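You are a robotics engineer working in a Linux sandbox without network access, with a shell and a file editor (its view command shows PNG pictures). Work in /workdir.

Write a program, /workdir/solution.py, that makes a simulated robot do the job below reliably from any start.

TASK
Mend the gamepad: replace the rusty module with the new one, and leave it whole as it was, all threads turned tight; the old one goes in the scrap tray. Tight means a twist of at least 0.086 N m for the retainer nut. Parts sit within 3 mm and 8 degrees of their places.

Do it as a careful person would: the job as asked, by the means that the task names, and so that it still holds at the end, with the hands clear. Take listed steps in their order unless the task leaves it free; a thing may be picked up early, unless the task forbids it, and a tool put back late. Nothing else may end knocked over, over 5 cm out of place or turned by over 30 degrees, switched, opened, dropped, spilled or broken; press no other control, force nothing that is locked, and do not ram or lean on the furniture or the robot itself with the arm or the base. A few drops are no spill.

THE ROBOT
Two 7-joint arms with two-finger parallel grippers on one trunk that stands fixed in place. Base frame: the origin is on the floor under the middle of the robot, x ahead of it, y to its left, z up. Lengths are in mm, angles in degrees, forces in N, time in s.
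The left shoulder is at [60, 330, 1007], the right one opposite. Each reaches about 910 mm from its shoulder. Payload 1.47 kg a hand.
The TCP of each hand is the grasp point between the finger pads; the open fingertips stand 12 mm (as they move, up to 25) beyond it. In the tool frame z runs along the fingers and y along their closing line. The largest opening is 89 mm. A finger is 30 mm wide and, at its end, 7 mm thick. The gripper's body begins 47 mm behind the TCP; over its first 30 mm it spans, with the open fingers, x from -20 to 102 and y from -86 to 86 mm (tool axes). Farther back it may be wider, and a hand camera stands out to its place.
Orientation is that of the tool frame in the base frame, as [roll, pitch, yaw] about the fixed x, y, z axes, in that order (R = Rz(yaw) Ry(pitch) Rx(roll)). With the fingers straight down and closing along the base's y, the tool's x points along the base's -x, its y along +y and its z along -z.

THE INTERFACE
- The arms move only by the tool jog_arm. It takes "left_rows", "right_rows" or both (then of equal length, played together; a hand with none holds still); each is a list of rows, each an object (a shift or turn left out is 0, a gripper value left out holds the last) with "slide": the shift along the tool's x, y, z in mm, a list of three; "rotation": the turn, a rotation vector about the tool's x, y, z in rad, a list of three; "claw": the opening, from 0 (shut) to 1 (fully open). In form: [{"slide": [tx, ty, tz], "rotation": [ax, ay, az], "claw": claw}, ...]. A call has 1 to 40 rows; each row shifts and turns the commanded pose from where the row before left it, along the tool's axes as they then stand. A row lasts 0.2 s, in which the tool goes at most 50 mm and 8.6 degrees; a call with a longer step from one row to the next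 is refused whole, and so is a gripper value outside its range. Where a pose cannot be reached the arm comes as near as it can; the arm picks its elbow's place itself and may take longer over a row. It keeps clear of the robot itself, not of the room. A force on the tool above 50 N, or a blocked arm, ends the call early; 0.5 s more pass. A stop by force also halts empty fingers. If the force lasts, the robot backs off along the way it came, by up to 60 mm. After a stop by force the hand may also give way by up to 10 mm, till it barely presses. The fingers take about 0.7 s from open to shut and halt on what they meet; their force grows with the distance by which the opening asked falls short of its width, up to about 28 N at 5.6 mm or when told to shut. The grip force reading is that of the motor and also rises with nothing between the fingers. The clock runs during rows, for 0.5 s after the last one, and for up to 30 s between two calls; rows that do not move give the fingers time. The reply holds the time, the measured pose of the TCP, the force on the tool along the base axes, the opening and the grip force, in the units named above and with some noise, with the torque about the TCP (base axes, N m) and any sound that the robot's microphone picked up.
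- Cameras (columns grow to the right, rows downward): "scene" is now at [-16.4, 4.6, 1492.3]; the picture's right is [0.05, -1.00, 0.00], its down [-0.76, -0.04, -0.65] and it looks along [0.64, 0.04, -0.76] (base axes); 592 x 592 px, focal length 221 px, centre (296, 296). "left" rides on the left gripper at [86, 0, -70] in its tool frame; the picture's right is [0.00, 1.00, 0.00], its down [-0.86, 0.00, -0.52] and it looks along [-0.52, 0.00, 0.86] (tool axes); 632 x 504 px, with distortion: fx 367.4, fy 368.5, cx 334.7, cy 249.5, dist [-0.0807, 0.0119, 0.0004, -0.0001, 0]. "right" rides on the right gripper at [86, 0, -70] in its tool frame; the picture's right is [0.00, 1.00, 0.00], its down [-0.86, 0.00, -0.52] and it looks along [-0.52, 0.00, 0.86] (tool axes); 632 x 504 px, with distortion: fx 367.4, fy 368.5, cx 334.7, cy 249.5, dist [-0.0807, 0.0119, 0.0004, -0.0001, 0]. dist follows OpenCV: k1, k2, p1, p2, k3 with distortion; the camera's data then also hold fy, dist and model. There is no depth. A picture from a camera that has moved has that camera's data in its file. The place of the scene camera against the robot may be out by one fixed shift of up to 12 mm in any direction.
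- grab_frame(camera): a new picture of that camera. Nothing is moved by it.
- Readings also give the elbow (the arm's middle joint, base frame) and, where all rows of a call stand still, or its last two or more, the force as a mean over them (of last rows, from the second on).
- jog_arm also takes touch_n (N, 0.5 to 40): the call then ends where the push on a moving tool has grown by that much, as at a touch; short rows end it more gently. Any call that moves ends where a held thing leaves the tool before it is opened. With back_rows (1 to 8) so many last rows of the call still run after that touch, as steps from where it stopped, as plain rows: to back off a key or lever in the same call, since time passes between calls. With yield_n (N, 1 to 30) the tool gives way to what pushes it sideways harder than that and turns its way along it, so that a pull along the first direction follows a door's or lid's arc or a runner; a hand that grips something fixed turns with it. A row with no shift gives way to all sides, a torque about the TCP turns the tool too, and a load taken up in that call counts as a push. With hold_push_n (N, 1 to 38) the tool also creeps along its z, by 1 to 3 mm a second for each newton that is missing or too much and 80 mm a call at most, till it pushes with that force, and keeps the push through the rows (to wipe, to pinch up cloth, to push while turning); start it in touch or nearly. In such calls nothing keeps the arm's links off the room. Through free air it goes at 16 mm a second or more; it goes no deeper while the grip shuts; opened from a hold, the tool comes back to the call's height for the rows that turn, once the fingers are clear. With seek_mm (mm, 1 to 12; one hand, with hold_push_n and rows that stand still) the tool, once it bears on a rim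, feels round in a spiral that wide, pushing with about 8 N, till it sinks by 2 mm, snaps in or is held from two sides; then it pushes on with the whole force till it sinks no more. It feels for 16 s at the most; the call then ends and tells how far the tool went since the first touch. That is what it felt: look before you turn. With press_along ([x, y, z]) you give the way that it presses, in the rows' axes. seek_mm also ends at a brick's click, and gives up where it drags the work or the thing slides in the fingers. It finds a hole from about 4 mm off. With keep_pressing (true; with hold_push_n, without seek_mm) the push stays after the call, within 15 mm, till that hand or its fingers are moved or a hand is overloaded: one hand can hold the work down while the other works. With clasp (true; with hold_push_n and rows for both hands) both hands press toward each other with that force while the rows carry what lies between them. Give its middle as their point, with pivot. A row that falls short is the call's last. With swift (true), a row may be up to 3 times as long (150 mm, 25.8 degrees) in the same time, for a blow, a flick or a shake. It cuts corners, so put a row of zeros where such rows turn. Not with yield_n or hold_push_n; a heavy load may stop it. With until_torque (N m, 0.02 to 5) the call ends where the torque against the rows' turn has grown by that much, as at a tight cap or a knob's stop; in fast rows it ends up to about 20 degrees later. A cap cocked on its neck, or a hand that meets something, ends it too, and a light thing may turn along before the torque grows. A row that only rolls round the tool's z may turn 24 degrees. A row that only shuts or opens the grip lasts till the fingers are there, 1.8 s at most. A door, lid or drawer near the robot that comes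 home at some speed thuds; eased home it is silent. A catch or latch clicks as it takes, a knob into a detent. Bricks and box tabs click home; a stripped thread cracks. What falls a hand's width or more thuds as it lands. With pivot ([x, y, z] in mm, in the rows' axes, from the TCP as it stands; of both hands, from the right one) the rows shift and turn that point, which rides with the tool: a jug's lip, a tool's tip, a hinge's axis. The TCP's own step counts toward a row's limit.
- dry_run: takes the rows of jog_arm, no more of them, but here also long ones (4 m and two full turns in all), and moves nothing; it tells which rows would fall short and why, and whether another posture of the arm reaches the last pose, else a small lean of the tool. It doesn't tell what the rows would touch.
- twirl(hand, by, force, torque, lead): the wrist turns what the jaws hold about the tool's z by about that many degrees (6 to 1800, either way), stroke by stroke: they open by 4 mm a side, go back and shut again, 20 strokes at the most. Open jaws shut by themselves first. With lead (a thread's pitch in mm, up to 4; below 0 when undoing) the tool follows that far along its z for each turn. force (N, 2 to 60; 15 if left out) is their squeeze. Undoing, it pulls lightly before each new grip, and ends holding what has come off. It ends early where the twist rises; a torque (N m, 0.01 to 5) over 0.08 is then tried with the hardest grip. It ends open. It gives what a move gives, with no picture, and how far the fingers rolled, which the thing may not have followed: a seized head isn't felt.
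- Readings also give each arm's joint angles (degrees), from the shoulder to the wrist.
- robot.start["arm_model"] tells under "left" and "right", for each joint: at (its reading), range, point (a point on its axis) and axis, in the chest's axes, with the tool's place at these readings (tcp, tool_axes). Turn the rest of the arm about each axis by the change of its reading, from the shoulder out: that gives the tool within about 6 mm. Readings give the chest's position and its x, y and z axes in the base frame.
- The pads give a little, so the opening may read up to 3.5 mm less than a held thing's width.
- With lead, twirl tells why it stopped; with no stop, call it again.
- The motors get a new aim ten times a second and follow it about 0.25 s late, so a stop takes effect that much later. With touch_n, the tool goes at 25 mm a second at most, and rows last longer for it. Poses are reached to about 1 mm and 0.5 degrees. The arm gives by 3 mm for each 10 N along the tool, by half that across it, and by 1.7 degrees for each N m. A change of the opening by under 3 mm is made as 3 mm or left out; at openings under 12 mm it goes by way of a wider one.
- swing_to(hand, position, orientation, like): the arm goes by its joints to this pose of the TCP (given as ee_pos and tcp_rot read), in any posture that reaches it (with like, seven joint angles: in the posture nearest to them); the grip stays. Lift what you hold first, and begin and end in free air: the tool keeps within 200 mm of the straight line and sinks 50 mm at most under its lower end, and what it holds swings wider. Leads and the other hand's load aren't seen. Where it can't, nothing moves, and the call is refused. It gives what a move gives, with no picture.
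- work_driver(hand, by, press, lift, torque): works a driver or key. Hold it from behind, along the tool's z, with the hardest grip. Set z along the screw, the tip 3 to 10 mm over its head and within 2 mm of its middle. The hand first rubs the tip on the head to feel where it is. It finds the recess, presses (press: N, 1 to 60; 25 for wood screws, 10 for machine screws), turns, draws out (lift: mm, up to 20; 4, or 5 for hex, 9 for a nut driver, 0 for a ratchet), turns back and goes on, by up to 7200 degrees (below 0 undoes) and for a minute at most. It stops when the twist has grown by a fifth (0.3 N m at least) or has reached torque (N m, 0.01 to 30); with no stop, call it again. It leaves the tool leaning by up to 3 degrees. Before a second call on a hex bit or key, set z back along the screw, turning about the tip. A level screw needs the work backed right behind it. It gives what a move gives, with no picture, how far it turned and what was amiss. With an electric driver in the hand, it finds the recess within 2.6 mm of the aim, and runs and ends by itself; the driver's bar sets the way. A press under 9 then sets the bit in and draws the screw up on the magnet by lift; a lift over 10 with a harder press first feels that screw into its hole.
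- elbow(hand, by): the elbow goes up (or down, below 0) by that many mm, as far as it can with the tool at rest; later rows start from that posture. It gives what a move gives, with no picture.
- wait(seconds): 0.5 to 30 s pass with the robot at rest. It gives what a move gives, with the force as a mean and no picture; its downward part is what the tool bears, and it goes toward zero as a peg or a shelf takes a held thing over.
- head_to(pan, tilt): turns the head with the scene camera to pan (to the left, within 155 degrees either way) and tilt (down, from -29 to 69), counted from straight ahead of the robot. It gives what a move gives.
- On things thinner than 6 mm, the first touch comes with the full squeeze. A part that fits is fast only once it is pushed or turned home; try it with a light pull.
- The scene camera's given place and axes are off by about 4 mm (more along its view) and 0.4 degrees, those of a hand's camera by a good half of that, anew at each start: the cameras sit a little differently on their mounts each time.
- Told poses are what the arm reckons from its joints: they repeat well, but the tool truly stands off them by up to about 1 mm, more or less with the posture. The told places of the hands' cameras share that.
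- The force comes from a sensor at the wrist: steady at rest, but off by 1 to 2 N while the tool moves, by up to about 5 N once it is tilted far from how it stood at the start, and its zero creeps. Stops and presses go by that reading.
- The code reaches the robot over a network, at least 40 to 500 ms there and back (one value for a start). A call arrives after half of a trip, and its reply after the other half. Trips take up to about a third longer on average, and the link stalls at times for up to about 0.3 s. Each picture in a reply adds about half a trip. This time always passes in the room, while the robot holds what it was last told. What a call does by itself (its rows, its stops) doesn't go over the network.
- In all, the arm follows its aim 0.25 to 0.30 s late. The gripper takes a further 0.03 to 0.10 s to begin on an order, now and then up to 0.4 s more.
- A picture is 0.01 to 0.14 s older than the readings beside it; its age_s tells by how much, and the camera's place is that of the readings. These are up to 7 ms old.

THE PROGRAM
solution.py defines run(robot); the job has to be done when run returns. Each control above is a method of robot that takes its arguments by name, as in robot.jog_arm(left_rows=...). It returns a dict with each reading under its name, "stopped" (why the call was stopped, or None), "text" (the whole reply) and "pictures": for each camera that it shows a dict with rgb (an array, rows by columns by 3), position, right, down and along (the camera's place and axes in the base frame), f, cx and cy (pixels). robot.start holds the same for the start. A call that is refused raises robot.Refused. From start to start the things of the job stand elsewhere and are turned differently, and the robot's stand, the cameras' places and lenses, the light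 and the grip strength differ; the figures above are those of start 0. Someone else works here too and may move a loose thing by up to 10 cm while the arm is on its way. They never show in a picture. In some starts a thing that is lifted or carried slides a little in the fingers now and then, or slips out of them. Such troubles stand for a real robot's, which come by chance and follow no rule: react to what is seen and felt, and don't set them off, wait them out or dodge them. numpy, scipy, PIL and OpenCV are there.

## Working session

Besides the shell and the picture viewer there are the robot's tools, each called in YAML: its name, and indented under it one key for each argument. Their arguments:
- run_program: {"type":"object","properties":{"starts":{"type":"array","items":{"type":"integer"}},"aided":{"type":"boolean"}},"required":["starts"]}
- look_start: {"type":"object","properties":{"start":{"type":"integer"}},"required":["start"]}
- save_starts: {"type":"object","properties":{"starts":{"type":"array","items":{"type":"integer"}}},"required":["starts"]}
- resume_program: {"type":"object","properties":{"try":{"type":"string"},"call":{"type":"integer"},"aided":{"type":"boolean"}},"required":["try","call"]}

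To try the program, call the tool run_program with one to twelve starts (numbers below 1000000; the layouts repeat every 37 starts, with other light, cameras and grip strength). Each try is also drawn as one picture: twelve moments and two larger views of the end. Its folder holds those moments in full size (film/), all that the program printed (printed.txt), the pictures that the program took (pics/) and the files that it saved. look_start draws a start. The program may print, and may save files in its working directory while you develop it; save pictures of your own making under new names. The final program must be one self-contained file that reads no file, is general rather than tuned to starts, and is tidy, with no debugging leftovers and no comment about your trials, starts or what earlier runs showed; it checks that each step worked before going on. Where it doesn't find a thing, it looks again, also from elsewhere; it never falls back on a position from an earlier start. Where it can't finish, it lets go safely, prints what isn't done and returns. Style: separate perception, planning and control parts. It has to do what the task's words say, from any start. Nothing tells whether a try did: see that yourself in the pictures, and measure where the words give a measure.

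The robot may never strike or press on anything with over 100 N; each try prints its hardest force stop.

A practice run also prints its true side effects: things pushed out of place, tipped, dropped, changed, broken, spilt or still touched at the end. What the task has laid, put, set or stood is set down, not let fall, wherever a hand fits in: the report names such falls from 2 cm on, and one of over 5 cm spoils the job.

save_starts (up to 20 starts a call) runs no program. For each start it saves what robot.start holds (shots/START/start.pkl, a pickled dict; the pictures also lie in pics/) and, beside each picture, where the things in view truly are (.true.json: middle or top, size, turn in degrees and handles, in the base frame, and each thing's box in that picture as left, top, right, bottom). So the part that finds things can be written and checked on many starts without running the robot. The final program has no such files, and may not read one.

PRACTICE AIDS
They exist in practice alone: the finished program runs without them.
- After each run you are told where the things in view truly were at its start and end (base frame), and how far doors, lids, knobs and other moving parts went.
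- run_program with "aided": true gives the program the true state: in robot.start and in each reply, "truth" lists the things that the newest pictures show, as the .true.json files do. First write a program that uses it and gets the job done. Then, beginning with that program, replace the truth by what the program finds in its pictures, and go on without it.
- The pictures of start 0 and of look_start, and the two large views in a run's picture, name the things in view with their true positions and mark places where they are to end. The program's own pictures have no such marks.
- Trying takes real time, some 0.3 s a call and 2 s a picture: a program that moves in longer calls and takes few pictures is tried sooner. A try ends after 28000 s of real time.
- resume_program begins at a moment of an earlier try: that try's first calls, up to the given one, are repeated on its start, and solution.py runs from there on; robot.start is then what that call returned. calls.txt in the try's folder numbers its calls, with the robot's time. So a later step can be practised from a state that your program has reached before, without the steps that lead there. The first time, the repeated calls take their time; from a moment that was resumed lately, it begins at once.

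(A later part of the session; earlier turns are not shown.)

```bash
cd /workdir && cat src/e_move.py
```

```text
# ======================================================================================
# Control
# ======================================================================================

def row(step):
    return {'slide': step[:3, 3].tolist(), 'rotation': Rotation.from_matrix(step[:3, :3]).as_rotvec().tolist()}


class Arm:
    """One arm and its hand. Every move starts from the measured pose, so errors do not add up."""

    def __init__(self, robot, side, readings):
        self.robot, self.side, self.readings = robot, side, readings
        self.shoulder = np.add(readings['chest position'], readings['arm_model'][side]['point'][0])
        self.tare, self.pressing, self.sounds = np.zeros(3), None, ''

    def read(self, name):
        return np.array(self.readings[f'{self.side}_{name}'], float)

    @property
    def pose(self):
        return frame(self.read('ee_pos'), spin('xyz', self.read('tcp_rot')))

    @property
    def height(self):
        return self.read('ee_pos')[2]

    @property
    def width(self):
        return float(self.read('width'))

    @property
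    def force(self):
        return self.read('wrist_force') - self.tare

    @property
    def twist(self):
        return self.read('moment')[2]

    @property
    def points(self):
        return arm_points(self.pose, self.width, self.shoulder, self.read('elbow'))

    @property
    def stopped(self):
        return self.readings['stopped']

    def order(self, control, **arguments):
        try:
            self.readings.update(control(**arguments))
        except self.robot.Refused as refusal:
            raise Trouble(f'a move was refused ({refusal})') from refusal
        self.sounds += ''.join(line for line in self.readings['text'].splitlines() if line.startswith('heard'))
        if 'left the tool' in (self.stopped or ''):
            raise Trouble('the load slipped out of the fingers')

    def play(self, rows, **options):
        for first in range(0, len(rows), 40):
            self.order(self.robot.jog_arm, **{f'{self.side}_rows': rows[first:first + 40]}, **options)
            if self.stopped:
                break

    def raise_elbow(self, within):
        """Bring the elbow back up, where the planning takes it to be."""
        if length(self.read('elbow') - arm_joints(self.pose, self.shoulder)[2]) > within:
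            self.order(self.robot.elbow, hand=self.side, by=150)

    def path(self, goals, stride=45.0, start=None):
        joint = self.read('joint angles')[6] if self.side == 'right' else None
        return path(self.pose if start is None else start, goals, stride, self.shoulder, joint)

    def follow(self, poses, opening=None, **options):
        rows = [row(inverse(a) @ b) for a, b in zip(poses, poses[1:])]
        if opening is not None:
            rows[0]['claw'] = min(1.0, opening / WIDEST)
        self.play(rows, **options)

    def go(self, *goals, opening=None, stride=45.0):
        """Move through free air."""
        self.follow(self.path(goals, stride), opening)
        miss, turn = apart(self.pose, goals[-1])
        if self.stopped or miss > 10 or turn > 4:
            raise Trouble(f'the {self.side} hand did not get to its goal: {self.stopped or "out of reach"}')
        self.tare = self.read('wrist_force')

    def shift(self, vector, stride=45.0, **options):
        self.follow(self.path([moved(self.pose, vector)], stride), **options)

    def settle(self, goal, within=0.6):
        for _ in range(4):
            miss = goal[:3, 3] - self.pose[:3, 3]
            if length(miss[:2]) < within and abs(miss[2]) < 0.8:
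                break
            self.follow(self.path([goal]))

    def lower(self, goal, beyond=0.0, slow=3.0):
        """Go to the goal, the last part and so much beyond it gently; tells whether that touched."""
        near = moved(goal, slow * UP)
        poses = self.path([near])[:-1] if self.height > near[2, 3] else [self.pose]
        self.follow(poses + glide(poses[-1], moved(goal, -beyond * UP), 0, 1.6)[0], touch_n=4.0)
        return bool(self.stopped)

    def grip(self, opening):
        self.play([{'claw': min(1.0, opening / WIDEST)}])

    def strain(self, rise):
        """Aim so much higher or lower against what holds the tool, and aside so as to keep the force upright."""
        step = rise * UP + self.force * (0.35, 0.35, 0)
        self.shift(step, 4.0)
        return step

    def press(self):
        """Press straight down as hard as the arm may, and keep that up until it is told to let up."""
        if self.pressing is None:
            self.pressing = unit(sum(self.strain(-3.5) for _ in range(4)))
        self.play([{}] * 6, hold_push_n=38, press_along=(self.pressing @ self.pose[:3, :3]).tolist(), keep_pressing=True)

    def let_up(self):
        if self.pressing is not None:
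            way, start, self.pressing = self.pressing, self.height, None
            for _ in range(4):
                if self.height < start + 8:
                    self.shift(-20 * way, 7.0)

    def feel_in(self, radius):
        """Feel round on a rim till what the hand holds sinks into its hole."""
        self.play([{}, {}], hold_push_n=8, seek_mm=radius, press_along=(-UP @ self.pose[:3, :3]).tolist())

    def tug(self):
        """Lift a little and come back; tells whether the pad came up with what the hand holds."""
        start = self.pose
        self.shift(4 * UP)
        weight = -self.force[2]
        self.follow(self.path([start]))
        return weight > 2.0

    def pull(self, limit):
        """Pull upwards, harder and harder; tells whether what the hand holds came loose."""
        start, strained, self.sounds = self.height, 0, ''
        for step in (6, 4, 3, 3, 3, 3, 3, 3, 3, 3):
            strained += self.strain(step)
            if self.stopped:
                return False
            if self.height > start + 3 and ('pop' in self.sounds or -self.force[2] < 2):
                return True
            if self.height > start + 9 or -self.force[2] > limit:
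                break
        self.shift(-strained, 5.0)
        return False


def rolling(degrees, pitch=0.0, rate=23.0):
    """Rows that roll the tool about its axis while it follows a thread."""
    count = int(np.ceil(abs(degrees) / rate))
    return [row(flat(0, 0, pitch * degrees / count / 360, degrees / count)) for _ in range(count)]


Load = namedtuple('Load', 'name pose grip')


class Hands:
    """Looking, taking, carrying and setting down with the right hand, and holding with the left."""

    STATIONS = ((450, -200), (520, 60), (720, -10), (720, -280))
    RESTS = {'left': frame((560, 450, 1110), hand_axes(195, 0, -90)), 'right': upright(600, -460, 980, 200)}

    def __init__(self, robot):
        self.robot, self.readings = robot, dict(robot.start)
        self.worker, self.holder = Arm(robot, 'right', self.readings), Arm(robot, 'left', self.readings)
        self.scene = Scene()
        self.planner = Planner(self.scene, {arm.side: arm.shoulder for arm in (self.worker, self.holder)})
        self.load, self.holding, self.view, self.subject = None, None, None, None

    def look(self):
        self.readings.update(self.robot.grab_frame(camera='right'))
        picture = self.readings.pop('pictures')['right']
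        hands = [(hand_shape(round(self.worker.width), 8), self.worker.pose), (hand_shape(0), self.holder.pose)]
        self.follow_load()
        self.view = View(picture, hands, self.scene.gain).mount(self.scene.mount)
        return self.view

    def look_from(self, poses):
        for pose in poses:
            self.travel(self.worker, pose, None if self.load else WIDEST)
            yield self.look()

    def overview(self):
        return self.look_from(frame((x, y, 1200), hand_axes(0) @ spin('z', 90)) @ inverse(CAMERA) for x, y in self.STATIONS)

    def look_round(self, x, y):
        return self.look_from(self.planner.viewpoints(np.array([x, y, self.scene.top + 18])))

    def comb(self, name):
        """Search for a thing that rests on the bench: round its last known place, from high up, and all over."""
        first = chain(self.look_round(*self.scene.pose(name)[:2, 3]), self.overview()) if name in self.scene.loose else ()
        views = chain(first, *(self.look_round(*place) for place in self.STATIONS))
        if not any(self.scene.recognise(view, name) for view in views):
            raise Trouble(f'the {name} is nowhere in sight')

    def locate(self, name):
        """Find a thing at or near its known place; tells whether the hand could stay put for that."""
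        if self.scene.recognise(self.look(), name):
            return True
        if name not in ('pad', 'tray'):
            raise Trouble(f'the {name} is not where it was')
        self.let_pad_go()
        self.comb(name)
        return False

    def find(self, name):
        """Find a part in any attitude: round its last known place, else round the places that an overview hints at."""
        def places():
            yield carry(scene.pose(name), scene.shape(name).middle)
            yield from scene.clues(scene.leftovers(list(self.overview()), name), name)
            yield from self.STATIONS

        scene = self.scene
        if not any(scene.spot(list(self.look_round(*place[:2])), name) for place in places()):
            raise Trouble(f'the {name} is nowhere in sight')

    def follow_load(self):
        if self.load and self.load.name in self.scene.loose:
            self.scene.loose[self.load.name] = self.worker.pose @ self.load.pose

    def travel(self, arm, goal, opening=None):
        """Move a hand, with its load, over everything that is in the way."""
        other = self.holder if arm is self.worker else self.worker
        load = self.load if arm is self.worker else None
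        cargo = carry(load.pose, self.scene.shape(load.name).points[::5]) if load else np.empty((0, 3))

        def cloud(pose):
            return np.vstack([arm_points(pose, arm.width if opening is None else opening, arm.shoulder), carry(pose, cargo)])

        for margin in (18, 10, 4):
            space = Space(self.scene, [load.name] if load else [], other.points, margin, 10 if load else 50)
            stations = space.route(arm.pose, goal, arm.shoulder, lambda way: arm.path(way[1:], 15.0, way[0]), cloud)
            if stations:
                arm.go(*stations, opening=opening, stride=25.0 if load and load.name == 'pad' else 45.0)
                arm.raise_elbow(40 if arm is self.worker else 130)
                return self.follow_load()
        raise Trouble('no clear way was found')

    def hover(self, name, grip, aside=0.0):
        pose = self.scene.pose(name)
        self.travel(self.worker, moved(pose @ grip.pose, HOVER * UP + aside * pose[:3, 1]), grip.opening)

    def reach_for(self, name, choose, aside=0.0):
        """Hover over a thing until it is seen right below; gives the grip that was chosen."""
        for _ in range(4):
            grip, before = choose(), self.scene.pose(name)
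            self.hover(name, grip, aside)
            stayed = self.locate('pad' if name in self.scene.fitted else name)
            miss, turn = apart(before @ grip.pose, self.scene.pose(name) @ grip.pose)
            if stayed and miss < 10 and turn < 10:
                return grip
        raise Trouble(f'the {name} does not stay put')

    def take(self, name, grip):
        worker, goal = self.worker, self.scene.pose(name) @ grip.pose
        if worker.lower(goal, slow=0.0) and worker.height > goal[2, 3] + 2.5:
            raise Trouble(f'the hand met something on its way to the {name}')
        worker.settle(goal, 0.8)
        soft = kind(name) == 'cap' and name in self.scene.loose
        worker.grip(grip.width - 4.5 if soft else 0)
        if abs(worker.width - grip.width) > grip.play + 5 * soft:
            if name in self.scene.fitted:
                self.loosened(name)
            raise Trouble(f'the fingers missed the {name}')
        offset = carry(inverse(worker.pose), goal[:3, 3]) * (1, 0, 1)
        self.load = Load(name, moved(inverse(grip.pose), offset), grip)

    def loosened(self, seat):
        self.subject = self.scene.loosen(seat)
        self.load = self.load and self.load._replace(name=self.subject)

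    def pick(self, name, grips=None):
        self.subject, grips = name, grips or partial(standing_grips, name)
        self.take(name, self.reach_for(name, lambda: self.planner.choose(name, grips(), self.worker.pose)))
        self.worker.shift(12 * UP, 6.0)

    def lift_off(self, over):
        """Lift the load straight up from where the hand took it."""
        worker = self.worker
        worker.follow(worker.path([moved(over, (worker.height + 2 - over[2, 3]) * UP), moved(over, HOVER * UP)]), touch_n=6.0)
        if worker.stopped or worker.force[2] < -2.2:
            worker.lower(over)
            self.let_load_go()
            raise Trouble(f'the {self.subject} is caught')
        self.follow_load()

    def let_load_go(self):
        self.follow_load()
        load, self.load = self.load, None
        self.worker.grip(load.grip.opening)

    def set_down(self, pose):
        """Stand the load at a pose on the bench, and draw the hand away."""
        worker, scene = self.worker, self.scene
        name, goal = self.load.name, pose @ inverse(self.load.pose)
        self.travel(worker, moved(goal, 30 * UP))
        if not worker.lower(goal, beyond=32):
            raise Trouble(f'the {name} did not come down on the bench')
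        # A load that touches early has either slid in the fingers or met something; a look tells which.
        early = worker.height - goal[2, 3]
        self.load = self.load._replace(pose=inverse(moved(goal, early * UP)) @ pose)
        self.follow_load()
        if early > 6 and not scene.track(self.look(), name):
            raise Trouble(f'the {name} did not come to rest on the bench')
        self.let_load_go()
        scene.loose[name] = moved(pose, (scene.pose(name) - pose)[:3, 3] * (1, 1, 0))
        worker.go(moved(worker.pose, HOVER * UP))

    def park(self):
        find = partial(self.planner.parking, self.load.name, self.load.grip)
        try:
            pose = find(self.holder.pose)
        except Trouble:
            self.send_holder_home()
            pose = find()
        self.planner.claims.pop(self.load.name, None)
        self.set_down(pose)

    def retrieve(self, name):
        """Get a part, wherever and however it lies, to stand on the bench where it can be taken as usual."""
        scene, planner = self.scene, self.planner
        self.subject, doubted = name, False
        for _ in range(8):
            self.find(name)
            if scene.seat_under(name):
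                return scene.fit(name, scene.seat_under(name))
            if planner.is_ready(name) or name == 'old module' and scene.in_tray(name):
                return None
            grip = planner.choose(name, planner.rescue_grips(name), self.worker.pose)
            self.hover(name, grip)
            doubted = not (scene.track(self.look(), name) or doubted)
            if not doubted:
                self.take(name, grip)
                self.lift_off(self.worker.pose)
                self.park()
        raise Trouble(f'the {name} does not stand up')

    def bring_holder(self, hold):
        """Bring the left hand just over the place where it is to bear on the pad."""
        goal = moved(self.scene.pose('pad') @ hold, 18 * UP)
        self.send_holder_home()
        self.travel(self.worker, self.RESTS['right'])
        self.travel(self.holder, self.planner.gateway(goal), 0)
        self.travel(self.holder, goal)

    def bear_down(self, hold):
        goal = self.scene.pose('pad') @ hold
        self.holder.go(moved(goal, 7 * UP))
        self.holder.settle(moved(goal, 7 * UP))
        if not self.holder.lower(goal, beyond=6, slow=7) or abs(self.holder.height - goal[2, 3]) > 4:
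            raise Trouble('the left hand did not find the pad')
        self.holding = hold
        self.holder.press()

    def let_pad_go(self):
        if self.holding is not None:
            self.holding = None
            self.holder.let_up()

    def send_holder_home(self):
        holder = self.holder
        self.let_pad_go()
        if apart(holder.pose, self.RESTS['left'])[0] > 30:
            self.travel(self.worker, self.RESTS['right'])
            if holder.height < self.scene.top + 110:
                self.travel(holder, self.planner.gateway(holder.pose))
            self.travel(holder, self.RESTS['left'], 0)
            holder.raise_elbow(30)
```

```bash
cd /workdir && cat src/f_job.py
```

```text
# ======================================================================================
# The job
# ======================================================================================

class Job(Hands):
    """The steps of the repair. Each checks its outcome and may be begun again after a mishap."""

    def __init__(self, robot):
        super().__init__(robot)
        self.home, self.pad_place, self.rusty = None, None, None

    def survey(self):
        for arm in (self.holder, self.worker):
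            arm.go(moved(arm.pose, max(0.0, 1110 - arm.height) * UP))
        self.holder.go(self.RESTS['left'], opening=0)
        self.holder.raise_elbow(30)
        scene, views = self.scene, list(self.overview())
        scene.balance(views)
        scene.chart(views)
        for name in ('pad', 'tray', 'new module'):
            if not scene.search(views, name):
                self.comb(name)
        scene.chart(views)

    def gauge(self):
        """Feel how high the bench is, and learn from the pad how the camera sits on the hand."""
        scene, worker, goal = self.scene, self.worker, self.planner.bare_spot()
        self.travel(worker, moved(goal, 40 * UP), 0)
        if not worker.lower(goal, beyond=25, slow=10):
            raise Trouble('the bench was not felt')
        scene.level(worker.height - fingertip(0))
        views = list(self.look_round(*carry(scene.pose('pad'), (0, 10, 0))[:2]))
        scene.stage(views, 'pad')
        mount, pose, share = calibrate(views, scene.shape('pad'), scene.pose('pad'), scene.mount)
        if share < 0.5 or len(views) < 3:
            self.comb('pad')
            raise Trouble('the views of the pad do not agree')
        scene.mount, scene.loose['pad'], self.home = mount, pose, pose

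    def move_pad(self, pose):
        """See to it that the pad stands at this pose."""
        def grips():
            space, height = Space(self.scene, ['pad'], margin=5), 14.0 if 'shell' in self.scene.fitted else -3.0
            return [grip for grip in standing_grips('pad', height) if self.planner.suits(pose @ grip.pose, grip.opening, space)]

        miss, turn = apart(self.scene.pose('pad'), pose)
        if miss > 12 or turn > 8:
            self.pick('pad', grips)
            self.set_down(pose)

    def place_pad(self):
        """Put the pad where both hands can work on it, first clearing the new module away if need be."""
        pose = self.planner.work_pose('new module')
        self.planner.reserve(pose)
        if not Space(self.scene, ['pad'], margin=14).clears(carry(pose, BODY.points)):
            self.stand_module()
        self.move_pad(pose)
        self.pad_place = pose

    def stand_module(self):
        if 'new module' not in self.planner.claims:
            self.retrieve('new module')
            self.planner.claim('new module', self.scene.pose('new module'))

    def pull_off(self, seat):
        planner, grip, pad = self.planner, grip_for(seat), self.scene.pose('pad')
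        if not any(self.holding is hold for hold in HOLDS[seat]):
            hold = planner.hold(seat, pad, planner.spaces('pad'))
            if hold is None:
                raise Trouble('the left hand cannot get at the pad')
            self.bring_holder(hold)
            self.reach_for(seat, lambda: grip)
            if apart(pad @ hold, self.scene.pose('pad') @ hold)[0] > 12:
                raise Trouble('the pad has been moved')
            self.bear_down(hold)
        self.take(seat, self.reach_for(seat, lambda: grip))
        if self.holder.force[2] < 25:
            self.holder.press()
        over = self.worker.pose
        planner.to_pull.discard(seat)
        planner.claim_work(self.scene.pose('pad'))
        if not self.worker.pull(33):
            raise Trouble(f'the {seat} did not come loose')
        self.loosened(seat)
        if seat == 'shell':
            self.let_pad_go()
            axis, homewards = bearing(-self.holder.pose[:3, 2]), bearing(self.holder.shoulder - self.holder.pose[:3, 3])
            self.holder.shift(110 * heading(axis + np.clip(wrap(homewards - axis), -25, 15)))
        self.lift_off(over)

    def take_off(self, name):
        if name in self.scene.fitted:
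            self.pull_off(name)
            self.park()

    def nut_grip(self, roll, height):
        return grip_for('nut')._replace(pose=upright(0, 0, height, self.nut_look(roll)))

    def unscrew(self):
        if 'nut' not in self.scene.fitted:
            return
        self.send_holder_home()
        worker = self.worker
        grip = self.reach_for('nut', lambda: self.nut_grip(-STROKE / 2, 28))
        self.take('nut', grip)
        start = worker.pose
        for stroke in range(16):
            trial = 4.0 * (stroke >= 5)
            worker.play([row(inverse(worker.pose) @ start), {'claw': 0}, row(frame(3 * UP)),
                         *rolling(-STROKE, PITCH), row(frame(-(3 + trial) * UP)), {}])
            if trial and worker.force[2] > -1.2 and worker.height > start[2, 3] + 2.5:
                break
            worker.play([row(frame(trial * UP)), {}, {'claw': grip.opening / WIDEST}, *rolling(STROKE)])
        else:
            raise Trouble('the nut does not come off')
        self.loosened('nut')
        self.lift_off(worker.pose)
        self.locate('pad')
        self.park()

    def nut_look(self, roll):
        """The bearing, in the pad's axes, of a hand rolled so far from the middle of its range."""
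        return bearing(self.worker.shoulder - self.scene.pose('nut')[:3, 3]) + roll - yaw_of(self.scene.pose('pad'))

    def lift_bar(self):
        if 'bar' not in self.scene.fitted:
            return
        self.take('bar', self.reach_for('bar', lambda: grip_for('bar')))
        self.loosened('bar')
        self.lift_off(self.worker.pose)
        self.park()

    def find_rust(self):
        self.travel(self.worker, moved(self.scene.pose('pad') @ SEATS['bar'] @ grip_for('bar').pose, 90 * UP), WIDEST)
        view = self.look()
        self.scene.track(view, 'pad')
        green = {}
        for seat in ('left module', 'right module'):
            lid = carry(self.scene.pose(seat), np.c_[disc(5.5), np.full(28, 14)])
            red, leaf, _ = np.median(view.sample(view.project(lid)), 0)
            green[seat] = leaf > red
        if sum(green.values()) != 1:
            raise Trouble('it is not clear which module is rusty')
        self.rusty = min(green, key=green.get)
        self.scene.fitted[self.rusty] = 'old module'
        self.planner.to_pull = {self.rusty}

    def scrap_module(self):
        name = 'old module'
        if self.rusty in self.scene.fitted:
            self.pull_off(self.rusty)
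            self.park()
        self.send_holder_home()
        if not self.scene.in_tray(name):
            self.pick(name)
            self.travel(self.worker, moved(self.planner.drop_point(self.load.grip) @ inverse(self.load.pose), 70 * UP))
            self.locate('tray')
            self.set_down(self.planner.drop_point(self.load.grip))

    def seat_grip(self, seat):
        """The hand's pose on the pad that has its load in the seat, turned most nearly as usual."""
        poses = [SEATS[seat] @ turn @ inverse(self.load.pose) for turn in turns(seat)]
        return Grip(min(poses, key=lambda pose: apart(pose, SEATS[seat] @ grip_for(seat).pose)[1]), None, None)

    def check_load(self):
        name = self.load.name
        taken = self.scene.pose(name)
        if self.scene.track(self.view, name):
            if apart(taken, self.scene.pose(name))[0] > 3:
                raise Trouble(f'the {name} has slid in the fingers')
            self.load = self.load._replace(pose=inverse(self.worker.pose) @ self.scene.pose(name))

    def offer(self, name, seat):
        """Bring a part over its seat and lower it till it bears; gives the hand's pose for the part home."""
        worker, entry = self.worker, ENTRIES[kind(seat)]
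        self.pick(name)
        self.reach_for('pad', lambda: self.seat_grip(seat), -100 if seat == 'shell' else 0)
        self.check_load()
        goal = self.scene.pose('pad') @ self.seat_grip(seat).pose
        above = moved(goal, (entry + 2.5) * UP)
        worker.go(moved(goal, HOVER * UP), above, stride=20.0)
        worker.settle(above, 0.5)
        worker.sounds = ''
        worker.lower(goal, beyond=4, slow=entry + 5)
        LOG('  proud', worker.height - goal[2, 3], (worker.pose - goal)[:2, 3])
        if worker.height > goal[2, 3] + PROUD[kind(seat)]:
            worker.feel_in(3)
            LOG('  felt', worker.height - goal[2, 3], (worker.pose - goal)[:2, 3])
        return goal

    def seated(self, seat):
        name = self.load.name
        self.let_load_go()
        self.scene.fit(name, seat)
        self.planner.claims.pop(name, None)
        self.worker.go(moved(self.worker.pose, HOVER * UP))

    def feel(self, seat):
        """Touch a part in its seat with the shut hand; gives the height of the hand for the part home."""
        thumb = self.reach_for(seat, lambda: thumb_for(seat))
        goal = self.scene.pose(seat) @ thumb.pose
        touched = self.worker.lower(goal, beyond=4, slow=8)
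        LOG('  thumb', self.worker.height - goal[2, 3])
        if not touched or not -2.5 < self.worker.height - goal[2, 3] < PROUD[kind(seat)] + 3:
            self.loosened(seat)
            raise Trouble(f'the {seat} is not in its seat')
        return goal[2, 3]

    def press_home(self, seat):
        """Press on a part in its seat; tells whether it lies as low as it should."""
        worker, home = self.worker, self.feel(seat)
        worker.press()
        LOG('  pressed', worker.height - home)
        proud = worker.height - home
        worker.let_up()
        worker.go(moved(worker.pose, (home + HOVER - worker.height) * UP))
        return proud < 1.5

    def push_on(self, name, seat):
        worker = self.worker
        if seat not in self.scene.fitted:
            self.offer(name, seat)
            self.seated(seat)
        if not (self.press_home(seat) and worker.sounds.count('snap') > worker.sounds.count('pop')):
            self.take(seat, self.reach_for(seat, lambda: grip_for(seat)))
            if not worker.tug():
                self.loosened(seat)
                raise Trouble(f'the {name} did not click home')
            self.let_load_go()
            worker.go(moved(worker.pose, HOVER * UP))

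    def fit_module(self):
        self.push_on('new module', self.rusty)
        other = 'left module' if self.rusty == 'right module' else 'right module'
        self.push_on(other, other)

    def lay_bar(self):
        if 'bar' not in self.scene.fitted:
            goal = self.offer('bar', 'bar')
            if self.worker.height > goal[2, 3] + PROUD['bar']:
                raise Trouble('the bar does not lie on the modules')
            self.seated('bar')

    def screw_on(self):
        """Turn the nut down in short steps, bearing on it so that the pad does not turn along."""
        worker, twist = self.worker, 0.0
        if 'nut' not in self.scene.fitted:
            self.offer('nut', 'nut')
            self.seated('nut')
        grip = self.reach_for('nut', lambda: self.nut_grip(STROKE / 2, 29))
        start = self.scene.pose('nut') @ grip.pose
        if worker.lower(start):
            raise Trouble('the hand met something on its way to the nut')
        for _ in range(14):
            idle, turned = worker.twist, 0.0
            worker.play([row(inverse(worker.pose) @ start), {'claw': 0}, row(frame(4 * UP))])
            if abs(worker.width - grip.width) > 3.5:
                self.loosened('nut')
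                raise Trouble('the nut is not on its stud')
            while turned < STROKE - 5 and twist < TIGHT:
                step = min(STROKE - turned, 27.0 if twist < 0.035 else 8.0)
                worker.play(rolling(step, PITCH, 10))
                turned, twist = turned + step, worker.twist - idle
            worker.play([row(frame(-4 * UP)), {'claw': grip.opening / WIDEST}, *rolling(-turned * (twist < TIGHT))])
            if twist >= TIGHT:
                return worker.go(moved(worker.pose, HOVER * UP))
        raise Trouble('the nut does not get tight')

    def put_back(self):
        if Space(self.scene, ['pad'], margin=1).clears(carry(self.home, BODY.points)):
            self.pad_place = self.home
        self.move_pad(self.pad_place)
        self.locate('pad')
        self.travel(self.worker, self.RESTS['right'])

    def free_hands(self):
        """Stop pressing, stand whatever is still carried on the bench, and take the left hand away."""
        worker, scene = self.worker, self.scene
        worker.let_up()
        self.follow_load()
        name = self.load.name if self.load and self.load.name in scene.loose else None
        if name:
            worker.grip(0)
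        if name and worker.width < 2:
            scene.loose[name] = flat(*scene.loose[name][:2, 3], scene.top, yaw_of(scene.loose[name]))
        if not name or worker.width < 2:
            self.load = None
            worker.grip(worker.width + 10)
        worker.shift(max(0.0, scene.top + 125 - worker.height) * UP, 10.0)
        if self.load and name == 'pad':
            self.set_down(self.planner.work_pose() if self.pad_place is None else self.pad_place)
        elif self.load:
            self.park()
        self.send_holder_home()

    def recover(self):
        """After a mishap: get the hands, the part in question and the pad ready to begin the step again."""
        self.free_hands()
        if self.pad_place is not None:
            self.comb('pad')
        if self.subject in self.scene.loose and self.subject != 'pad':
            self.retrieve(self.subject)
        if self.pad_place is not None:
            self.move_pad(self.pad_place)

    def persist(self, step):
        """Do a step, beginning it again after a mishap."""
        self.subject = None
        for attempt in range(6):
            try:
                if attempt:
                    self.recover()
                return step()
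            except Trouble as trouble:
                print(f'Mishap: {trouble}.')
                LOG('MISHAP', trouble); self.look()
        raise Trouble('it went wrong again and again')

    def give_up(self):
        """Let go safely and take the hands away."""
        for step in (self.free_hands, partial(self.travel, self.worker, self.RESTS['right'])):
            try:
                step()
            except Trouble as trouble:
                print(f'The hands may not be clear: {trouble}.')

    def steps(self):
        return [('find the things', self.survey), ('gauge the bench', self.gauge), ('put the pad to hand', self.place_pad),
                ('stand the new module up', self.stand_module),
                *[(f'take off the {name}', partial(self.take_off, name)) for name in ('left cap', 'right cap', 'cross', 'shell')],
                ('unscrew the nut', self.unscrew), ('lift off the bar', self.lift_bar),
                ('find the rusty module', self.find_rust), ('scrap the rusty module', self.scrap_module),
                ('fit the new module', self.fit_module), ('lay the bar on', self.lay_bar),
                ('screw the nut on', self.screw_on),
                *[(f'fit the {name}', partial(self.push_on, name, name)) for name in ('shell', 'cross', 'right cap', 'left cap')],
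                ('put the pad back', self.put_back)]


STROKE, PITCH, TIGHT = 270.0, 0.8, 0.13


def run(robot):
    job = Job(robot)
    steps = job.steps()
    for number, (_, step) in enumerate(steps):
        try:
            job.persist(step)
        except Trouble as trouble:
            print(f'Giving up: {trouble}. Not done: {"; ".join(text for text, _ in steps[number:])}.')
            return job.give_up()
    print('The gamepad is mended, and the rusty module lies in the scrap tray.')
```

```bash
cd /workdir && cat src/c_see.py
```

```text
# ======================================================================================
# Perception
# ======================================================================================

COLOURS = np.array([paint[0] for paint in PAINTS.values()], float)
SPREADS = [swing ** 2 * np.outer(colour, colour) + glare ** 2 + 60 * np.eye(3)
           for colour, swing, glare in PAINTS.values()]


def edge_filters():
    """For each pair of paints, the mix of colour channels that tells them apart best."""
    mixes, clear = np.zeros((len(COLOURS),) * 2 + (3,)), np.zeros((len(COLOURS),) * 2, bool)
    for a, b in np.ndindex(clear.shape):
        if a != b and PAINT['unsure'] not in (a, b):
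            mix = np.linalg.solve(SPREADS[a] + SPREADS[b], COLOURS[a] - COLOURS[b])
            contrast = mix @ (COLOURS[a] - COLOURS[b])
            mixes[a, b], clear[a, b] = mix / contrast, contrast > 3
    return mixes, clear


MIXES, CLEAR = edge_filters()


class View:
    """One picture with its camera; `hands` and `around` list (shape, pose) of what else it shows."""

    def __init__(self, picture, hands=(), gain=1.0):
        self.rgb = np.asarray(picture['rgb'], np.float32) * np.float32(gain)
        axes = np.c_[picture['right'], picture['down'], picture['along']]
        self.told = frame(picture['position'], Rotation.from_matrix(axes).as_matrix())
        self.pose = self.told
        self.lens = np.array([[picture['f'], 0, picture['cx']],
                              [0, picture.get('fy', picture['f']), picture['cy']], [0, 0, 1.0]])
        self.warp = np.array(picture.get('dist', np.zeros(5)), float)
        self.hands, self.around = list(hands), list(hands)

    def mount(self, error):
        """Apply the camera's mounting error: a shift and a turn in its own axes."""
        self.pose = self.told @ frame(error[:3], Rotation.from_rotvec(np.radians(error[3:])).as_matrix())
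        return self

    @property
    def eye(self):
        return self.pose[:3, 3]

    def project(self, points):
        local = (np.asarray(points, float) - self.eye) @ self.pose[:3, :3]
        x, y = (np.clip(local[..., k] / np.maximum(local[..., 2], 1e-3), -2, 2) for k in (0, 1))
        k1, k2, p1, p2, k3 = self.warp
        r = x * x + y * y
        gain = 1 + r * (k1 + r * (k2 + r * k3))
        bent = np.stack([x * gain + 2 * p1 * x * y + p2 * (r + 2 * x * x),
                         y * gain + 2 * p2 * x * y + p1 * (r + 2 * y * y)], -1)
        return bent * np.diag(self.lens)[:2] + self.lens[:2, 2]

    def rays(self, pixels):
        plane = cv2.undistortPoints(np.asarray(pixels, float).reshape(-1, 1, 2), self.lens, self.warp)
        rays = np.c_[plane.reshape(-1, 2), np.ones(len(plane))] @ self.pose[:3, :3].T
        return rays / np.linalg.norm(rays, axis=1, keepdims=True)

    def holds(self, pixels, margin=4):
        size = np.array(self.rgb.shape[1::-1])
        return ((pixels > margin) & (pixels < size - 1 - margin)).all(-1)

    def sample(self, pixels, image=None):
        grid = np.asarray(pixels, np.float32).reshape(len(pixels), -1, 2)
        values = cv2.remap(self.rgb if image is None else image, grid, None, cv2.INTER_LINEAR,
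                           borderMode=cv2.BORDER_REPLICATE)
        return values.reshape(pixels.shape[:-1] + values.shape[2:])

    def cast(self, things, rays):
        depth, paint = np.full(len(rays), np.inf), np.full(len(rays), PAINT['wood'])
        for shape, pose in things:
            own_depth, own_paint = shape.cast(carry(inverse(pose), self.eye), rays @ pose[:3, :3])
            nearer = own_depth < depth
            depth[nearer], paint[nearer] = own_depth[nearer], own_paint[nearer]
        return depth, paint

    def covered(self, things, margin):
        """Mask of the pixels that the things cover, grown by a margin."""
        mask = np.zeros(self.rgb.shape[:2], np.uint8)
        for shape, pose in things:
            for low, high, _, _ in shape.solids:
                points = carry(pose, np.vstack([low, high]))
                if ((points - self.eye) @ self.pose[:3, 2] > 5).all():
                    cv2.fillConvexPoly(mask, cv2.convexHull(self.project(points).round().astype(np.int32)), 1)
        return cv2.dilate(mask, np.ones((2 * margin + 1,) * 2, np.uint8)) > 0

    def on_level(self, pixels, height):
        rays = self.rays(pixels)
        return self.eye + rays * (height - self.eye[2]) / np.minimum(rays[:, 2:], -0.05)

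    def surfaces(self):
        """Masks of bare wood and of paper; the carpet is told from wood by its pile."""
        red, green, blue = np.log(cv2.GaussianBlur(self.rgb, (0, 0), 1.5) + 5).transpose(2, 0, 1)
        shade = np.log(self.rgb.mean(2) + 5)
        ripple = np.abs(cv2.GaussianBlur(shade, (0, 0), 1.3) - cv2.GaussianBlur(shade, (0, 0), 3))
        smooth = cv2.medianBlur(np.clip(ripple * 4000, 0, 255).astype(np.uint8), 15) < 65
        plain = smooth & (np.abs(red - 2 * green + blue) < 0.22)
        return plain & (red - blue > 0.38) & (red > np.log(55)), (red - blue < 0.25) & (green > np.log(90))

    @cached_property
    def paints(self):
        """The likeliest paint of each pixel."""
        names = [number for name, number in PAINT.items() if name not in ('cream', 'mirror', 'unsure')]
        rgb = cv2.GaussianBlur(self.rgb, (0, 0), 0.8)
        costs = [(((rgb - COLOURS[k]) @ np.linalg.inv(SPREADS[k])) * (rgb - COLOURS[k])).sum(2)
                 + np.linalg.slogdet(SPREADS[k])[1] for k in names]
        paints = np.take(names, np.argmin(costs, 0))
        return np.where(paints == PAINT['shade'], PAINT['wood'], paints)


class Edges:
    """The edges that a shape at a pose should show in a view, and where they are really seen."""

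    def __init__(self, view, shape, pose, most=900):
        self.view = view
        points, tangents = shape.contour(carry(inverse(pose), view.eye))
        points, tangents = points[::1 + len(points) // most], tangents[::1 + len(points) // most]
        pixels = view.project(carry(pose, points))
        along = view.project(carry(pose, points + 0.2 * tangents)) - pixels
        normals = along[:, ::-1] * (1, -1) / (np.linalg.norm(along, axis=1, keepdims=True) + 1e-9)
        probes = pixels[:, None] + np.array([-2.2, -0.3, 0.3, 2.2])[:, None] * normals[:, None]
        depth, paint = view.cast(view.around + [(shape, pose)], view.rays(probes))
        depth, paint = depth.reshape(-1, 4), paint.reshape(-1, 4)
        own = np.linalg.norm(carry(pose, points) - view.eye, axis=1)
        keep = (view.holds(pixels) & CLEAR[paint[:, 2], paint[:, 1]]
                & (paint[:, 0] == paint[:, 1]) & (paint[:, 2] == paint[:, 3])
                & (depth[:, 1:3].max(1) > own - 0.6))
        self.points, self.normals = points[keep], normals[keep]
        self.mixes = MIXES[paint[keep, 2], paint[keep, 1]]

    def __len__(self):
        return len(self.points)

    def scores(self, pose, shifts, gap):
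        """How well the picture shows these edges with the shape shifted by each of the shifts."""
        pixels = self.view.project(carry(pose, self.points) + shifts[:, None])
        step = self.view.sample(pixels + gap * self.normals) - self.view.sample(pixels - gap * self.normals)
        return (np.clip((step * self.mixes).sum(-1), -0.3, 0.8) * self.view.holds(pixels)).mean(1)

    def seek(self, pose, reach):
        """Look along each normal, `reach` pixels either way, for the best edge."""
        pixels = self.view.project(carry(pose, self.points))
        offsets = np.arange(-reach - 3, reach + 3.01, 0.5)
        profile = self.view.sample(pixels[:, None] + offsets[:, None] * self.normals[:, None])
        slope = ndimage.gaussian_filter1d((profile * self.mixes[:, None]).sum(-1), 1.8, order=1) * 2
        peak = (slope[:, 1:-1] >= slope[:, :-2]) & (slope[:, 1:-1] > slope[:, 2:])
        merit = peak * np.minimum(slope[:, 1:-1], 0.25) * np.exp(-(offsets[1:-1] / reach) ** 2)
        best, rows = merit.argmax(1) + 1, np.arange(len(pixels))
        before, at, after = (slope[rows, best + k] for k in (-1, 0, 1))
        fine = np.clip(0.25 * (before - after) / np.minimum(before - 2 * at + after, -1e-6), -0.5, 0.5)
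        self.found = pixels + (offsets[best] + fine)[:, None] * self.normals
        self.weights = np.clip((at - 0.04) / 0.08, 0, 1) * peak[rows, best - 1]

    def misses(self, pose):
        return ((self.view.project(carry(pose, self.points)) - self.found) * self.normals).sum(1)

    def agreeing(self, pose):
        return (np.abs(self.misses(pose)) < 1.0) & (self.weights > 0.3)


def nudged(pose, change):
    """The pose shifted by x, y, turned about the upright, then raised and tipped, as far as given."""
    x, y, yaw, z, roll, pitch = np.r_[change, np.zeros(6 - len(change))]
    turn = Rotation.from_rotvec(np.radians([roll, pitch, yaw])).as_matrix()
    return frame(pose[:3, 3] + (x, y, z), turn @ pose[:3, :3])


def refine(views, shape, pose, freedoms=3, reaches=(5, 3, 2)):
    """Fit a shape's edges in the views; gives the pose and the share of its edges that were seen."""
    for reach in reaches:
        sets = [edges for edges in (Edges(view, shape, pose) for view in views) if len(edges)]
        if sum(map(len, sets)) < 12:
            return pose, 0.0
        for edges in sets:
            edges.seek(pose, reach)

        def misses(change):
            trial = nudged(pose, change)
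            return np.concatenate([edges.misses(trial) * edges.weights for edges in sets] + [0.05 * change])

        pose = nudged(pose, least_squares(misses, np.zeros(freedoms), loss='cauchy', f_scale=reach / 4).x)
    return pose, float(np.concatenate([edges.agreeing(pose) for edges in sets]).mean())


def sweep(view, shape, pose, span, step):
    """The best-matching pose on a level grid round a guess, with its score."""
    edges = Edges(view, shape, pose, 350)
    if len(edges) < 12:
        return pose, 0.0
    ticks = np.arange(-np.ceil(span / step), np.ceil(span / step) + 1) * step
    shifts = np.array([(x, y, 0) for x in ticks for y in ticks])
    scores = edges.scores(pose, shifts, max(2.0, 0.7 * step * view.lens[0, 0] / length(pose[:3, 3] - view.eye)))
    return moved(pose, shifts[scores.argmax()]), scores.max()


def candidates(view, shape, rest, paint, symmetry, allowed):
    """Fits (merit, pose, share) of the shape, resting as in `rest`, where the view shows its paint."""
    centre = carry(rest, shape.centre(paint))
    size = view.lens[0, 0] * shape.radius / (view.eye[2] - centre[2])
    mask = (view.paints == PAINT[paint]) & ~view.covered(view.around, 2)
    _, _, stats, pixels = cv2.connectedComponentsWithStats(mask.astype(np.uint8))
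    areas, places = stats[:, cv2.CC_STAT_AREA] / size ** 2, view.on_level(np.nan_to_num(pixels), centre[2])
    likely = (areas > (0.02 if paint == 'green' else 0.15)) & (areas < 5) & allowed[cells(places)]
    step = np.clip(shape.radius / 16, 1.5, 5)
    turns = np.arange(0, symmetry or 1, min(15, 700 / shape.radius))
    for blob in [k for k in np.argsort(-areas) if k and likely[k]][:3]:
        pose, score = max((sweep(view, shape, flat(*places[blob], turn) @ moved(rest, -centre), 7 * step, step)
                           for turn in turns), key=lambda found: found[1])
        if score > 0.2:
            pose, share = refine([view], shape, pose, reaches=(8, 5, 3, 2))
            yield score + share, pose, share


VAGUE = [PAINT['mirror'], PAINT['unsure']]
LIKENESS = np.eye(len(PAINTS))
for one, other in (('black', 'grey'), ('grey', 'steel'), ('green', 'board'), ('brass', 'rust'), ('cream', 'steel')):
    LIKENESS[PAINT[one], PAINT[other]] = LIKENESS[PAINT[other], PAINT[one]] = 0.6


class Leftover:
    """For a coarse grid of a view's rays, how much better each paint would explain them than the known things do."""

    def __init__(self, view, scene, step=4):
        seen = view.paints[::step, ::step]
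        self.view, self.step, self.size = view, step, seen.shape
        pixels = np.indices(self.size)[::-1].reshape(2, -1).T * step
        self.rays = view.rays(pixels)
        self.depth, known = view.cast(view.around, self.rays)
        known[np.isinf(self.depth) & ~scene.bare[cells(view.on_level(pixels, scene.top))]] = PAINT['unsure']
        explained = np.where(np.isin(known, VAGUE), 0.8, LIKENESS[seen.ravel(), known])[:, None]
        self.gains = LIKENESS[seen.ravel()] - explained
        self.gains[:, VAGUE] = 0.5 * (1 - explained)

    def votes(self, shape, points):
        """How much unexplained paint of the shape shows round each of the points."""
        clues = self.gains[:, np.setdiff1d(shape.paints, VAGUE)].max(1).clip(0).reshape(self.size)
        pixels = self.view.project(points)
        blur = 5 * self.view.lens[0, 0] / (self.view.eye[2] - points[..., 2].mean()) / self.step
        nodes = np.moveaxis(pixels[..., ::-1], -1, 0) / self.step
        return self.view.holds(pixels) * ndimage.map_coordinates(ndimage.gaussian_filter(clues, blur), nodes, order=1)

    def near(self, point, radius):
        """A few hundred of the rays that pass near a point, with their depths and gains."""
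        picks = np.flatnonzero(np.linalg.norm(np.cross(self.rays, point - self.view.eye), axis=1) < radius)
        picks = np.random.default_rng(0).permutation(picks)[:600]
        return self.view, self.rays[picks], self.depth[picks], self.gains[picks]


def tumbled(samples, shape, point, floor):
    """The pose in any attitude near a point that best explains the samples of the views."""
    def posed(guess):
        return frame(point + guess[:3], Rotation.from_rotvec(guess[3:]).as_matrix()) @ frame(-shape.middle)

    def misfit(guess):
        pose = posed(guess)
        return 10 * max(0.0, floor - 1 - carry(pose, shape.corners)[:, 2].min()) - explains(samples, shape, pose)[0].sum()

    span = 0.7 * shape.radius + 4
    return posed(differential_evolution(misfit, [(-span, span)] * 2 + [(-16, 16)] + [(-np.pi, np.pi)] * 3,
                                        maxiter=70, popsize=12, seed=0, polish=False).x)


def explains(samples, shape, pose):
    """The gains of the sampled rays that would meet a shape at this pose, and the paints that they would meet."""
    found = []
    for view, rays, depth, gains in samples:
        own, paint = view.cast([(shape, pose)], rays)
        found.append(np.c_[gains[np.arange(len(own)), paint], paint][own < depth + 3])
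    return np.vstack(found).T


def merit(leftovers, shape, pose):
    """How much of a shape's paint at this pose is otherwise unexplained, plus how many of its edges show; up to 2."""
    gains, paints = explains([one.near(carry(pose, shape.middle), shape.radius) for one in leftovers], shape, pose)
    gains, agreeing = gains[~np.isin(paints, VAGUE)], [np.empty(0)]
    for edges in filter(len, (Edges(one.view, shape, pose) for one in leftovers)):
        edges.seek(pose, 2)
        agreeing.append(edges.agreeing(pose))
    return gains.sum() / (len(gains) + 15) + np.concatenate(agreeing).sum() / (sum(map(len, agreeing)) + 40)


MOUNT_ERRORS = np.array([2.5, 2.5, 4.0, 0.25, 0.25, 0.25])


def calibrate(views, shape, pose, mount):
    """Fit the camera's mounting error together with the pose of a shape seen from several sides."""
    for reach in (12, 8, 5, 3, 2):
        sets = [Edges(view.mount(mount), shape, pose, 600) for view in views]
        for edges in sets:
            edges.seek(pose, reach)

        def misses(guess):
            trial = nudged(pose, guess[6:])
            for view in views:
                view.mount(guess[:6])
            prior = np.tile(0.1 * guess[:6] / MOUNT_ERRORS, 400)
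            return np.concatenate([edges.misses(trial) * edges.weights for edges in sets] + [prior])

        best = least_squares(misses, np.r_[mount, 0, 0, 0], loss='cauchy', f_scale=reach / 4).x
        mount, pose = best[:6], nudged(pose, best[6:])
    for view in views:
        view.mount(mount)
    return mount, pose, min(edges.agreeing(pose).mean() for edges in sets)


CELL, CORNER, CELLS = 4.0, np.array([100.0, -700.0]), (260, 320)
LEAFLET_WIDTH, LEAFLET_HEIGHT = 420.0, 270.0


def cells(points, zoom=1):
    """Indices into the maps of the bench."""
    index = np.clip(((points[..., :2] - CORNER) / CELL * zoom + 0.5).astype(int), 0, np.multiply(CELLS, zoom) - 1)
    return index[..., 0], index[..., 1]


def filled(mask):
    points = cv2.convexHull(cv2.findNonZero(mask.astype(np.uint8)))
    return cv2.fillConvexPoly(np.zeros(mask.shape, np.uint8), points, 1) > 0


def grown(image, radius):
    size = 2 * int(round(radius / CELL)) + 1
    return cv2.dilate(image.astype(np.float32), cv2.getStructuringElement(cv2.MORPH_ELLIPSE, (size, size)))


def map_bench(views, top, things=()):
    """Maps of the bench: its extent, where it is bare, and the height of the leaflets on it."""
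    places = np.dstack([np.indices(CELLS).transpose(1, 2, 0) * CELL + CORNER, np.full(CELLS, top)])
    seen, wood, paper = np.zeros((3,) + CELLS)
    for view in views:
        pixels = view.project(places)
        layers = view.sample(pixels, np.dstack([*view.surfaces(), view.covered(view.around, 10)]).astype(np.float32))
        shown = view.holds(pixels) & (layers[..., 2] < 0.5)
        seen, wood, paper = seen + shown, wood + shown * layers[..., 0], paper + shown * layers[..., 1]
    labels, _ = ndimage.label(ndimage.binary_opening(wood > 0.4 * seen, iterations=3))
    if not labels.any():
        raise Trouble('no bench is in sight')
    extent = labels == 1 + np.bincount(labels.ravel())[1:].argmax()
    for shape, pose in things:
        extent[cells(carry(pose, shape.corners))] = True
    extent = filled(extent)
    bare = extent & ~ndimage.binary_opening((seen > 0) & (wood < 0.5), iterations=1)
    labels, _ = ndimage.label(ndimage.binary_opening(paper > 0.6 * seen, iterations=1) & ~extent)
    beside = np.isin(labels, np.setdiff1d(labels[grown(extent, 30) > 0], 0))
    labels, count = ndimage.label(grown(beside, 20))
    tall = np.zeros(CELLS, bool)
    for label in range(1, count + 1):
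        if (beside & (labels == label)).sum() * CELL ** 2 > 3000:
            tall |= filled(beside & (labels == label))
    return extent, bare, stand_heights(places, extent, tall)


def stand_heights(places, extent, tall):
    """The job's leaflet stands first in its row and leans well back; the others may show their steep backs."""
    depth, nearest = ndimage.distance_transform_edt(~extent, CELL, return_indices=True)
    feet = extent & (grown(tall, 16) > 0)
    if not feet.any():
        return np.zeros(CELLS)
    own = np.linalg.norm(places[tuple(nearest)] - max(places[feet], key=lambda foot: foot[1] - foot[0]), axis=2) < LEAFLET_WIDTH
    return (tall & feet[tuple(nearest)]) * np.minimum(LEAFLET_HEIGHT, depth * np.where(own, 2.0, 4.5))


class Scene:
    """What is believed about the things on the bench, kept up to date from the views."""

    def __init__(self):
        self.top, self.mount, self.gain = 740.0, np.zeros(6), np.ones(3, np.float32)
        self.extent, self.bare, self.heights = np.ones(CELLS, bool), np.ones(CELLS, bool), np.zeros(CELLS)
        self.fitted = {seat: seat for seat in SEATS}
        self.loose = {}

    def shape(self, name, pose=None):
        if name == 'pad':
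            return assembly(tuple(self.fitted.items()))
        pose = self.loose.get(name, np.eye(4)) if pose is None else pose
        return LYING_MODULE if name == 'new module' and pose[2, 0] < -0.9 else KINDS[kind(name)][0]

    def pose(self, name):
        return self.loose['pad'] @ SEATS[name] if name in self.fitted else self.loose[name]

    def loosen(self, seat):
        """Note that the part of this seat is no longer fast in it; gives its name."""
        pose, name = self.pose(seat), self.fitted.pop(seat)
        self.loose[name] = pose
        return name

    def fit(self, name, seat):
        self.fitted[seat] = name
        del self.loose[name]

    def seat_under(self, name):
        """The empty seat that a loose part is sitting in, or None."""
        part = inverse(self.pose('pad')) @ self.pose(name)
        return next((seat for seat, pose in SEATS.items() if seat not in self.fitted and name.endswith(kind(seat))
                     and apart(part, pose)[0] < PROUD[kind(seat)] + 1.5 and tilt_of(part) < 20), None)

    def stands(self, name):
        """Whether a loose thing stands upright on the bench itself."""
        return tilt_of(self.loose[name]) < 2 and abs(self.loose[name][2, 3] - self.top) < 1

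    def in_tray(self, name):
        middle = carry(inverse(self.pose('tray')) @ self.pose(name), self.shape(name).middle)
        return bool((np.abs(middle) < (46, 31, 30)).all())

    def things(self, *but):
        return [(self.shape(name), pose) for name, pose in self.loose.items() if name not in but]

    def stage(self, views, *but):
        for view in views:
            view.around = view.hands + self.things(*but)

    def balance(self, views):
        """Take the colour cast and the brightness from the wood of the bench."""
        wood = np.vstack([view.rgb[view.surfaces()[0]] for view in views])
        if len(wood):
            change = (COLOURS[PAINT['wood']] / np.median(wood, 0)).astype(np.float32)
            self.gain = self.gain * change
            for view in views:
                view.rgb *= change

    def chart(self, views):
        self.stage(views)
        self.extent, self.bare, self.heights = map_bench(views, self.top, self.things())

    def level(self, top):
        self.loose = {name: moved(pose, (top - self.top) * UP) for name, pose in self.loose.items()}
        self.top = top

    def track(self, view, name):
        """Update a thing that is at or near its known place; tells whether the view shows it there."""
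        self.stage([view], name)
        shape, known = self.shape(name), self.loose[name]
        freedoms = 3 if self.mount.any() else 4
        pose, share = refine([view], shape, known, freedoms)
        if share < 0.7 or apart(pose, known)[0] > 1.5:
            other = refine([view], shape, sweep(view, shape, known, 14, 1.5)[0], freedoms, (8, 5, 3, 2))
            pose, share = max((pose, share), other, key=lambda found: found[1])
        if not KINDS[kind(name)][2]:
            pose = frame(pose[:3, 3], known[:3, :3])
        return self.accept(name, moved(pose, (known - pose)[2, 3] * UP), share)

    def rest_fits(self, views, name):
        """Fits (merit, pose, share) of a thing that rests anywhere on the bench in the views."""
        self.stage(views, name)
        _, paint, symmetry = KINDS[kind(name)]
        paint = 'board' if name == 'pad' and 'shell' not in self.fitted else paint
        rests = [(np.eye(4), symmetry)] + [(ON_ITS_SIDE, 360)] * name.endswith('module')
        allowed = (grown(self.extent, 40) > 0) & (self.heights < 60)
        return [fit for rest, symmetry in rests for view in views
                for fit in candidates(view, self.shape(name, rest), moved(rest, self.top * UP), paint, symmetry, allowed)]

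    def search(self, views, name):
        found = self.rest_fits(views, name)
        return bool(found) and self.accept(name, *max(found, key=lambda fit: fit[0])[1:])

    def recognise(self, view, name):
        return name in self.loose and self.track(view, name) or self.search([view], name)

    def leftovers(self, views, name):
        """What the views show besides the other things, whose places are brought up to date first."""
        for other in [other for other in self.loose if other != name]:
            self.stage(views, name, other)
            pose, share = refine(views, self.shape(other), self.loose[other], reaches=(10, 5, 3, 2))
            if share > 0.65 and apart(pose, self.loose[other])[0] < 12:
                self.loose[other] = pose
        self.stage(views, name)
        return [Leftover(view, self) for view in views]

    def clues(self, leftovers, name):
        """The few points over the bench where several views show paint of a lost part."""
        spots = np.argwhere((grown(self.bare, 8) > 0) & (self.heights < 20)) * CELL + CORNER
        points = np.vstack([np.c_[spots, np.full(len(spots), self.top + height)] for height in range(4, 64, 5)])
        votes = np.sort([leftover.votes(self.shape(name), points) for leftover in leftovers], 0)[-4:-1].sum(0)
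        least = max(0.1, 0.5 * votes.max())
        for _ in range(3):
            if votes.max() > least:
                yield points[votes.argmax()]
                votes[np.linalg.norm(points - points[votes.argmax()], axis=1) < self.shape(name).radius + 25] = 0

    def guesses(self, views, leftovers, name):
        """Poses that a lost part may have: at rest on the bench, or in any attitude and on top of anything."""
        shape = KINDS[kind(name)][0]
        for _, pose, _ in sorted(self.rest_fits(views, name), key=lambda fit: -fit[0])[:4]:
            yield pose
        for point in self.clues(leftovers, name):
            pose = tumbled([one.near(point, 1.7 * shape.radius + 4) for one in leftovers], shape, point, self.top)
            yield from (pose, overturned(shape, pose))

    def spot(self, views, name):
        """Look in views from all round for a part that may have fallen anyhow; tells whether they show it."""
        leftovers, best = self.leftovers(views, name), (0.8, None)
        for guess in self.guesses(views, leftovers, name):
            for bonus, pose in self.variants(views, name, guess):
                best = max(best, (bonus + merit(leftovers, self.shape(name, pose), pose), pose), key=lambda fit: fit[0])
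                LOG('      spot', name, carry(pose, self.shape(name).middle).round(), round(tilt_of(pose)), bonus, round(merit(leftovers, self.shape(name, pose), pose), 2))
            if best[0] > 1.55:
                break
        if best[1] is not None:
            self.loose[name] = self.cross_way_up(views, best[1]) if name == 'cross' else best[1]
        return best[1] is not None

    def cross_way_up(self, views, pose):
        """Only its dark socket tells the cross's underside; on its side, it is taken to face as it did before."""
        spots = carry(pose, np.c_[[0, 7, -7, 0, 0], [0, 0, 0, 7, -7], np.full(5, 10)])
        shades = np.array([view.sample(view.project(spots)).mean(1) for view in views])
        socket = np.median(shades[:, 0] / np.median(shades[:, 1:], 1)) < 0.6
        wrong = socket if tilt_of(pose) < 50 else pose[:3, 2] @ self.loose['cross'][:3, 2] < 0
        return overturned(CROSS, pose) if wrong else pose

    def variants(self, views, name, pose):
        """A guess as it is, fitted freely, and fitted flat on the bench, each with a bonus for being likely."""
        shape = KINDS[kind(name)][0]
        if name in ('bar', 'nut', 'cross') and pose[2, 2] < 0:
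            pose = overturned(shape, pose)
        pose = min((pose @ turn for turn in turns(name)), key=lambda pose: round(pose[2, 0], 1))
        free = refine(views, self.shape(name, pose), pose, 6, (8, 5, 3, 2))[0]
        yield from ((0, pose), (0, free))
        rest = ON_ITS_SIDE if name.endswith('module') and tilt_of(free) > 45 else np.eye(4)
        level = flat(0, 0, self.top, bearing(free[:3, :3] @ rest[0, :3])) @ rest
        shift = carry(free, shape.middle) - carry(level, shape.middle)
        if abs(shift[2]) < 5 and apart(level, free)[1] < 30:
            yield 0.15, refine(views, self.shape(name, level), moved(level, shift * (1, 1, 0)))[0]

    def accept(self, name, pose, share):
        if share > (0.3 if name == 'tray' else 0.45):
            self.loose[name] = pose
            return True
        return False
```

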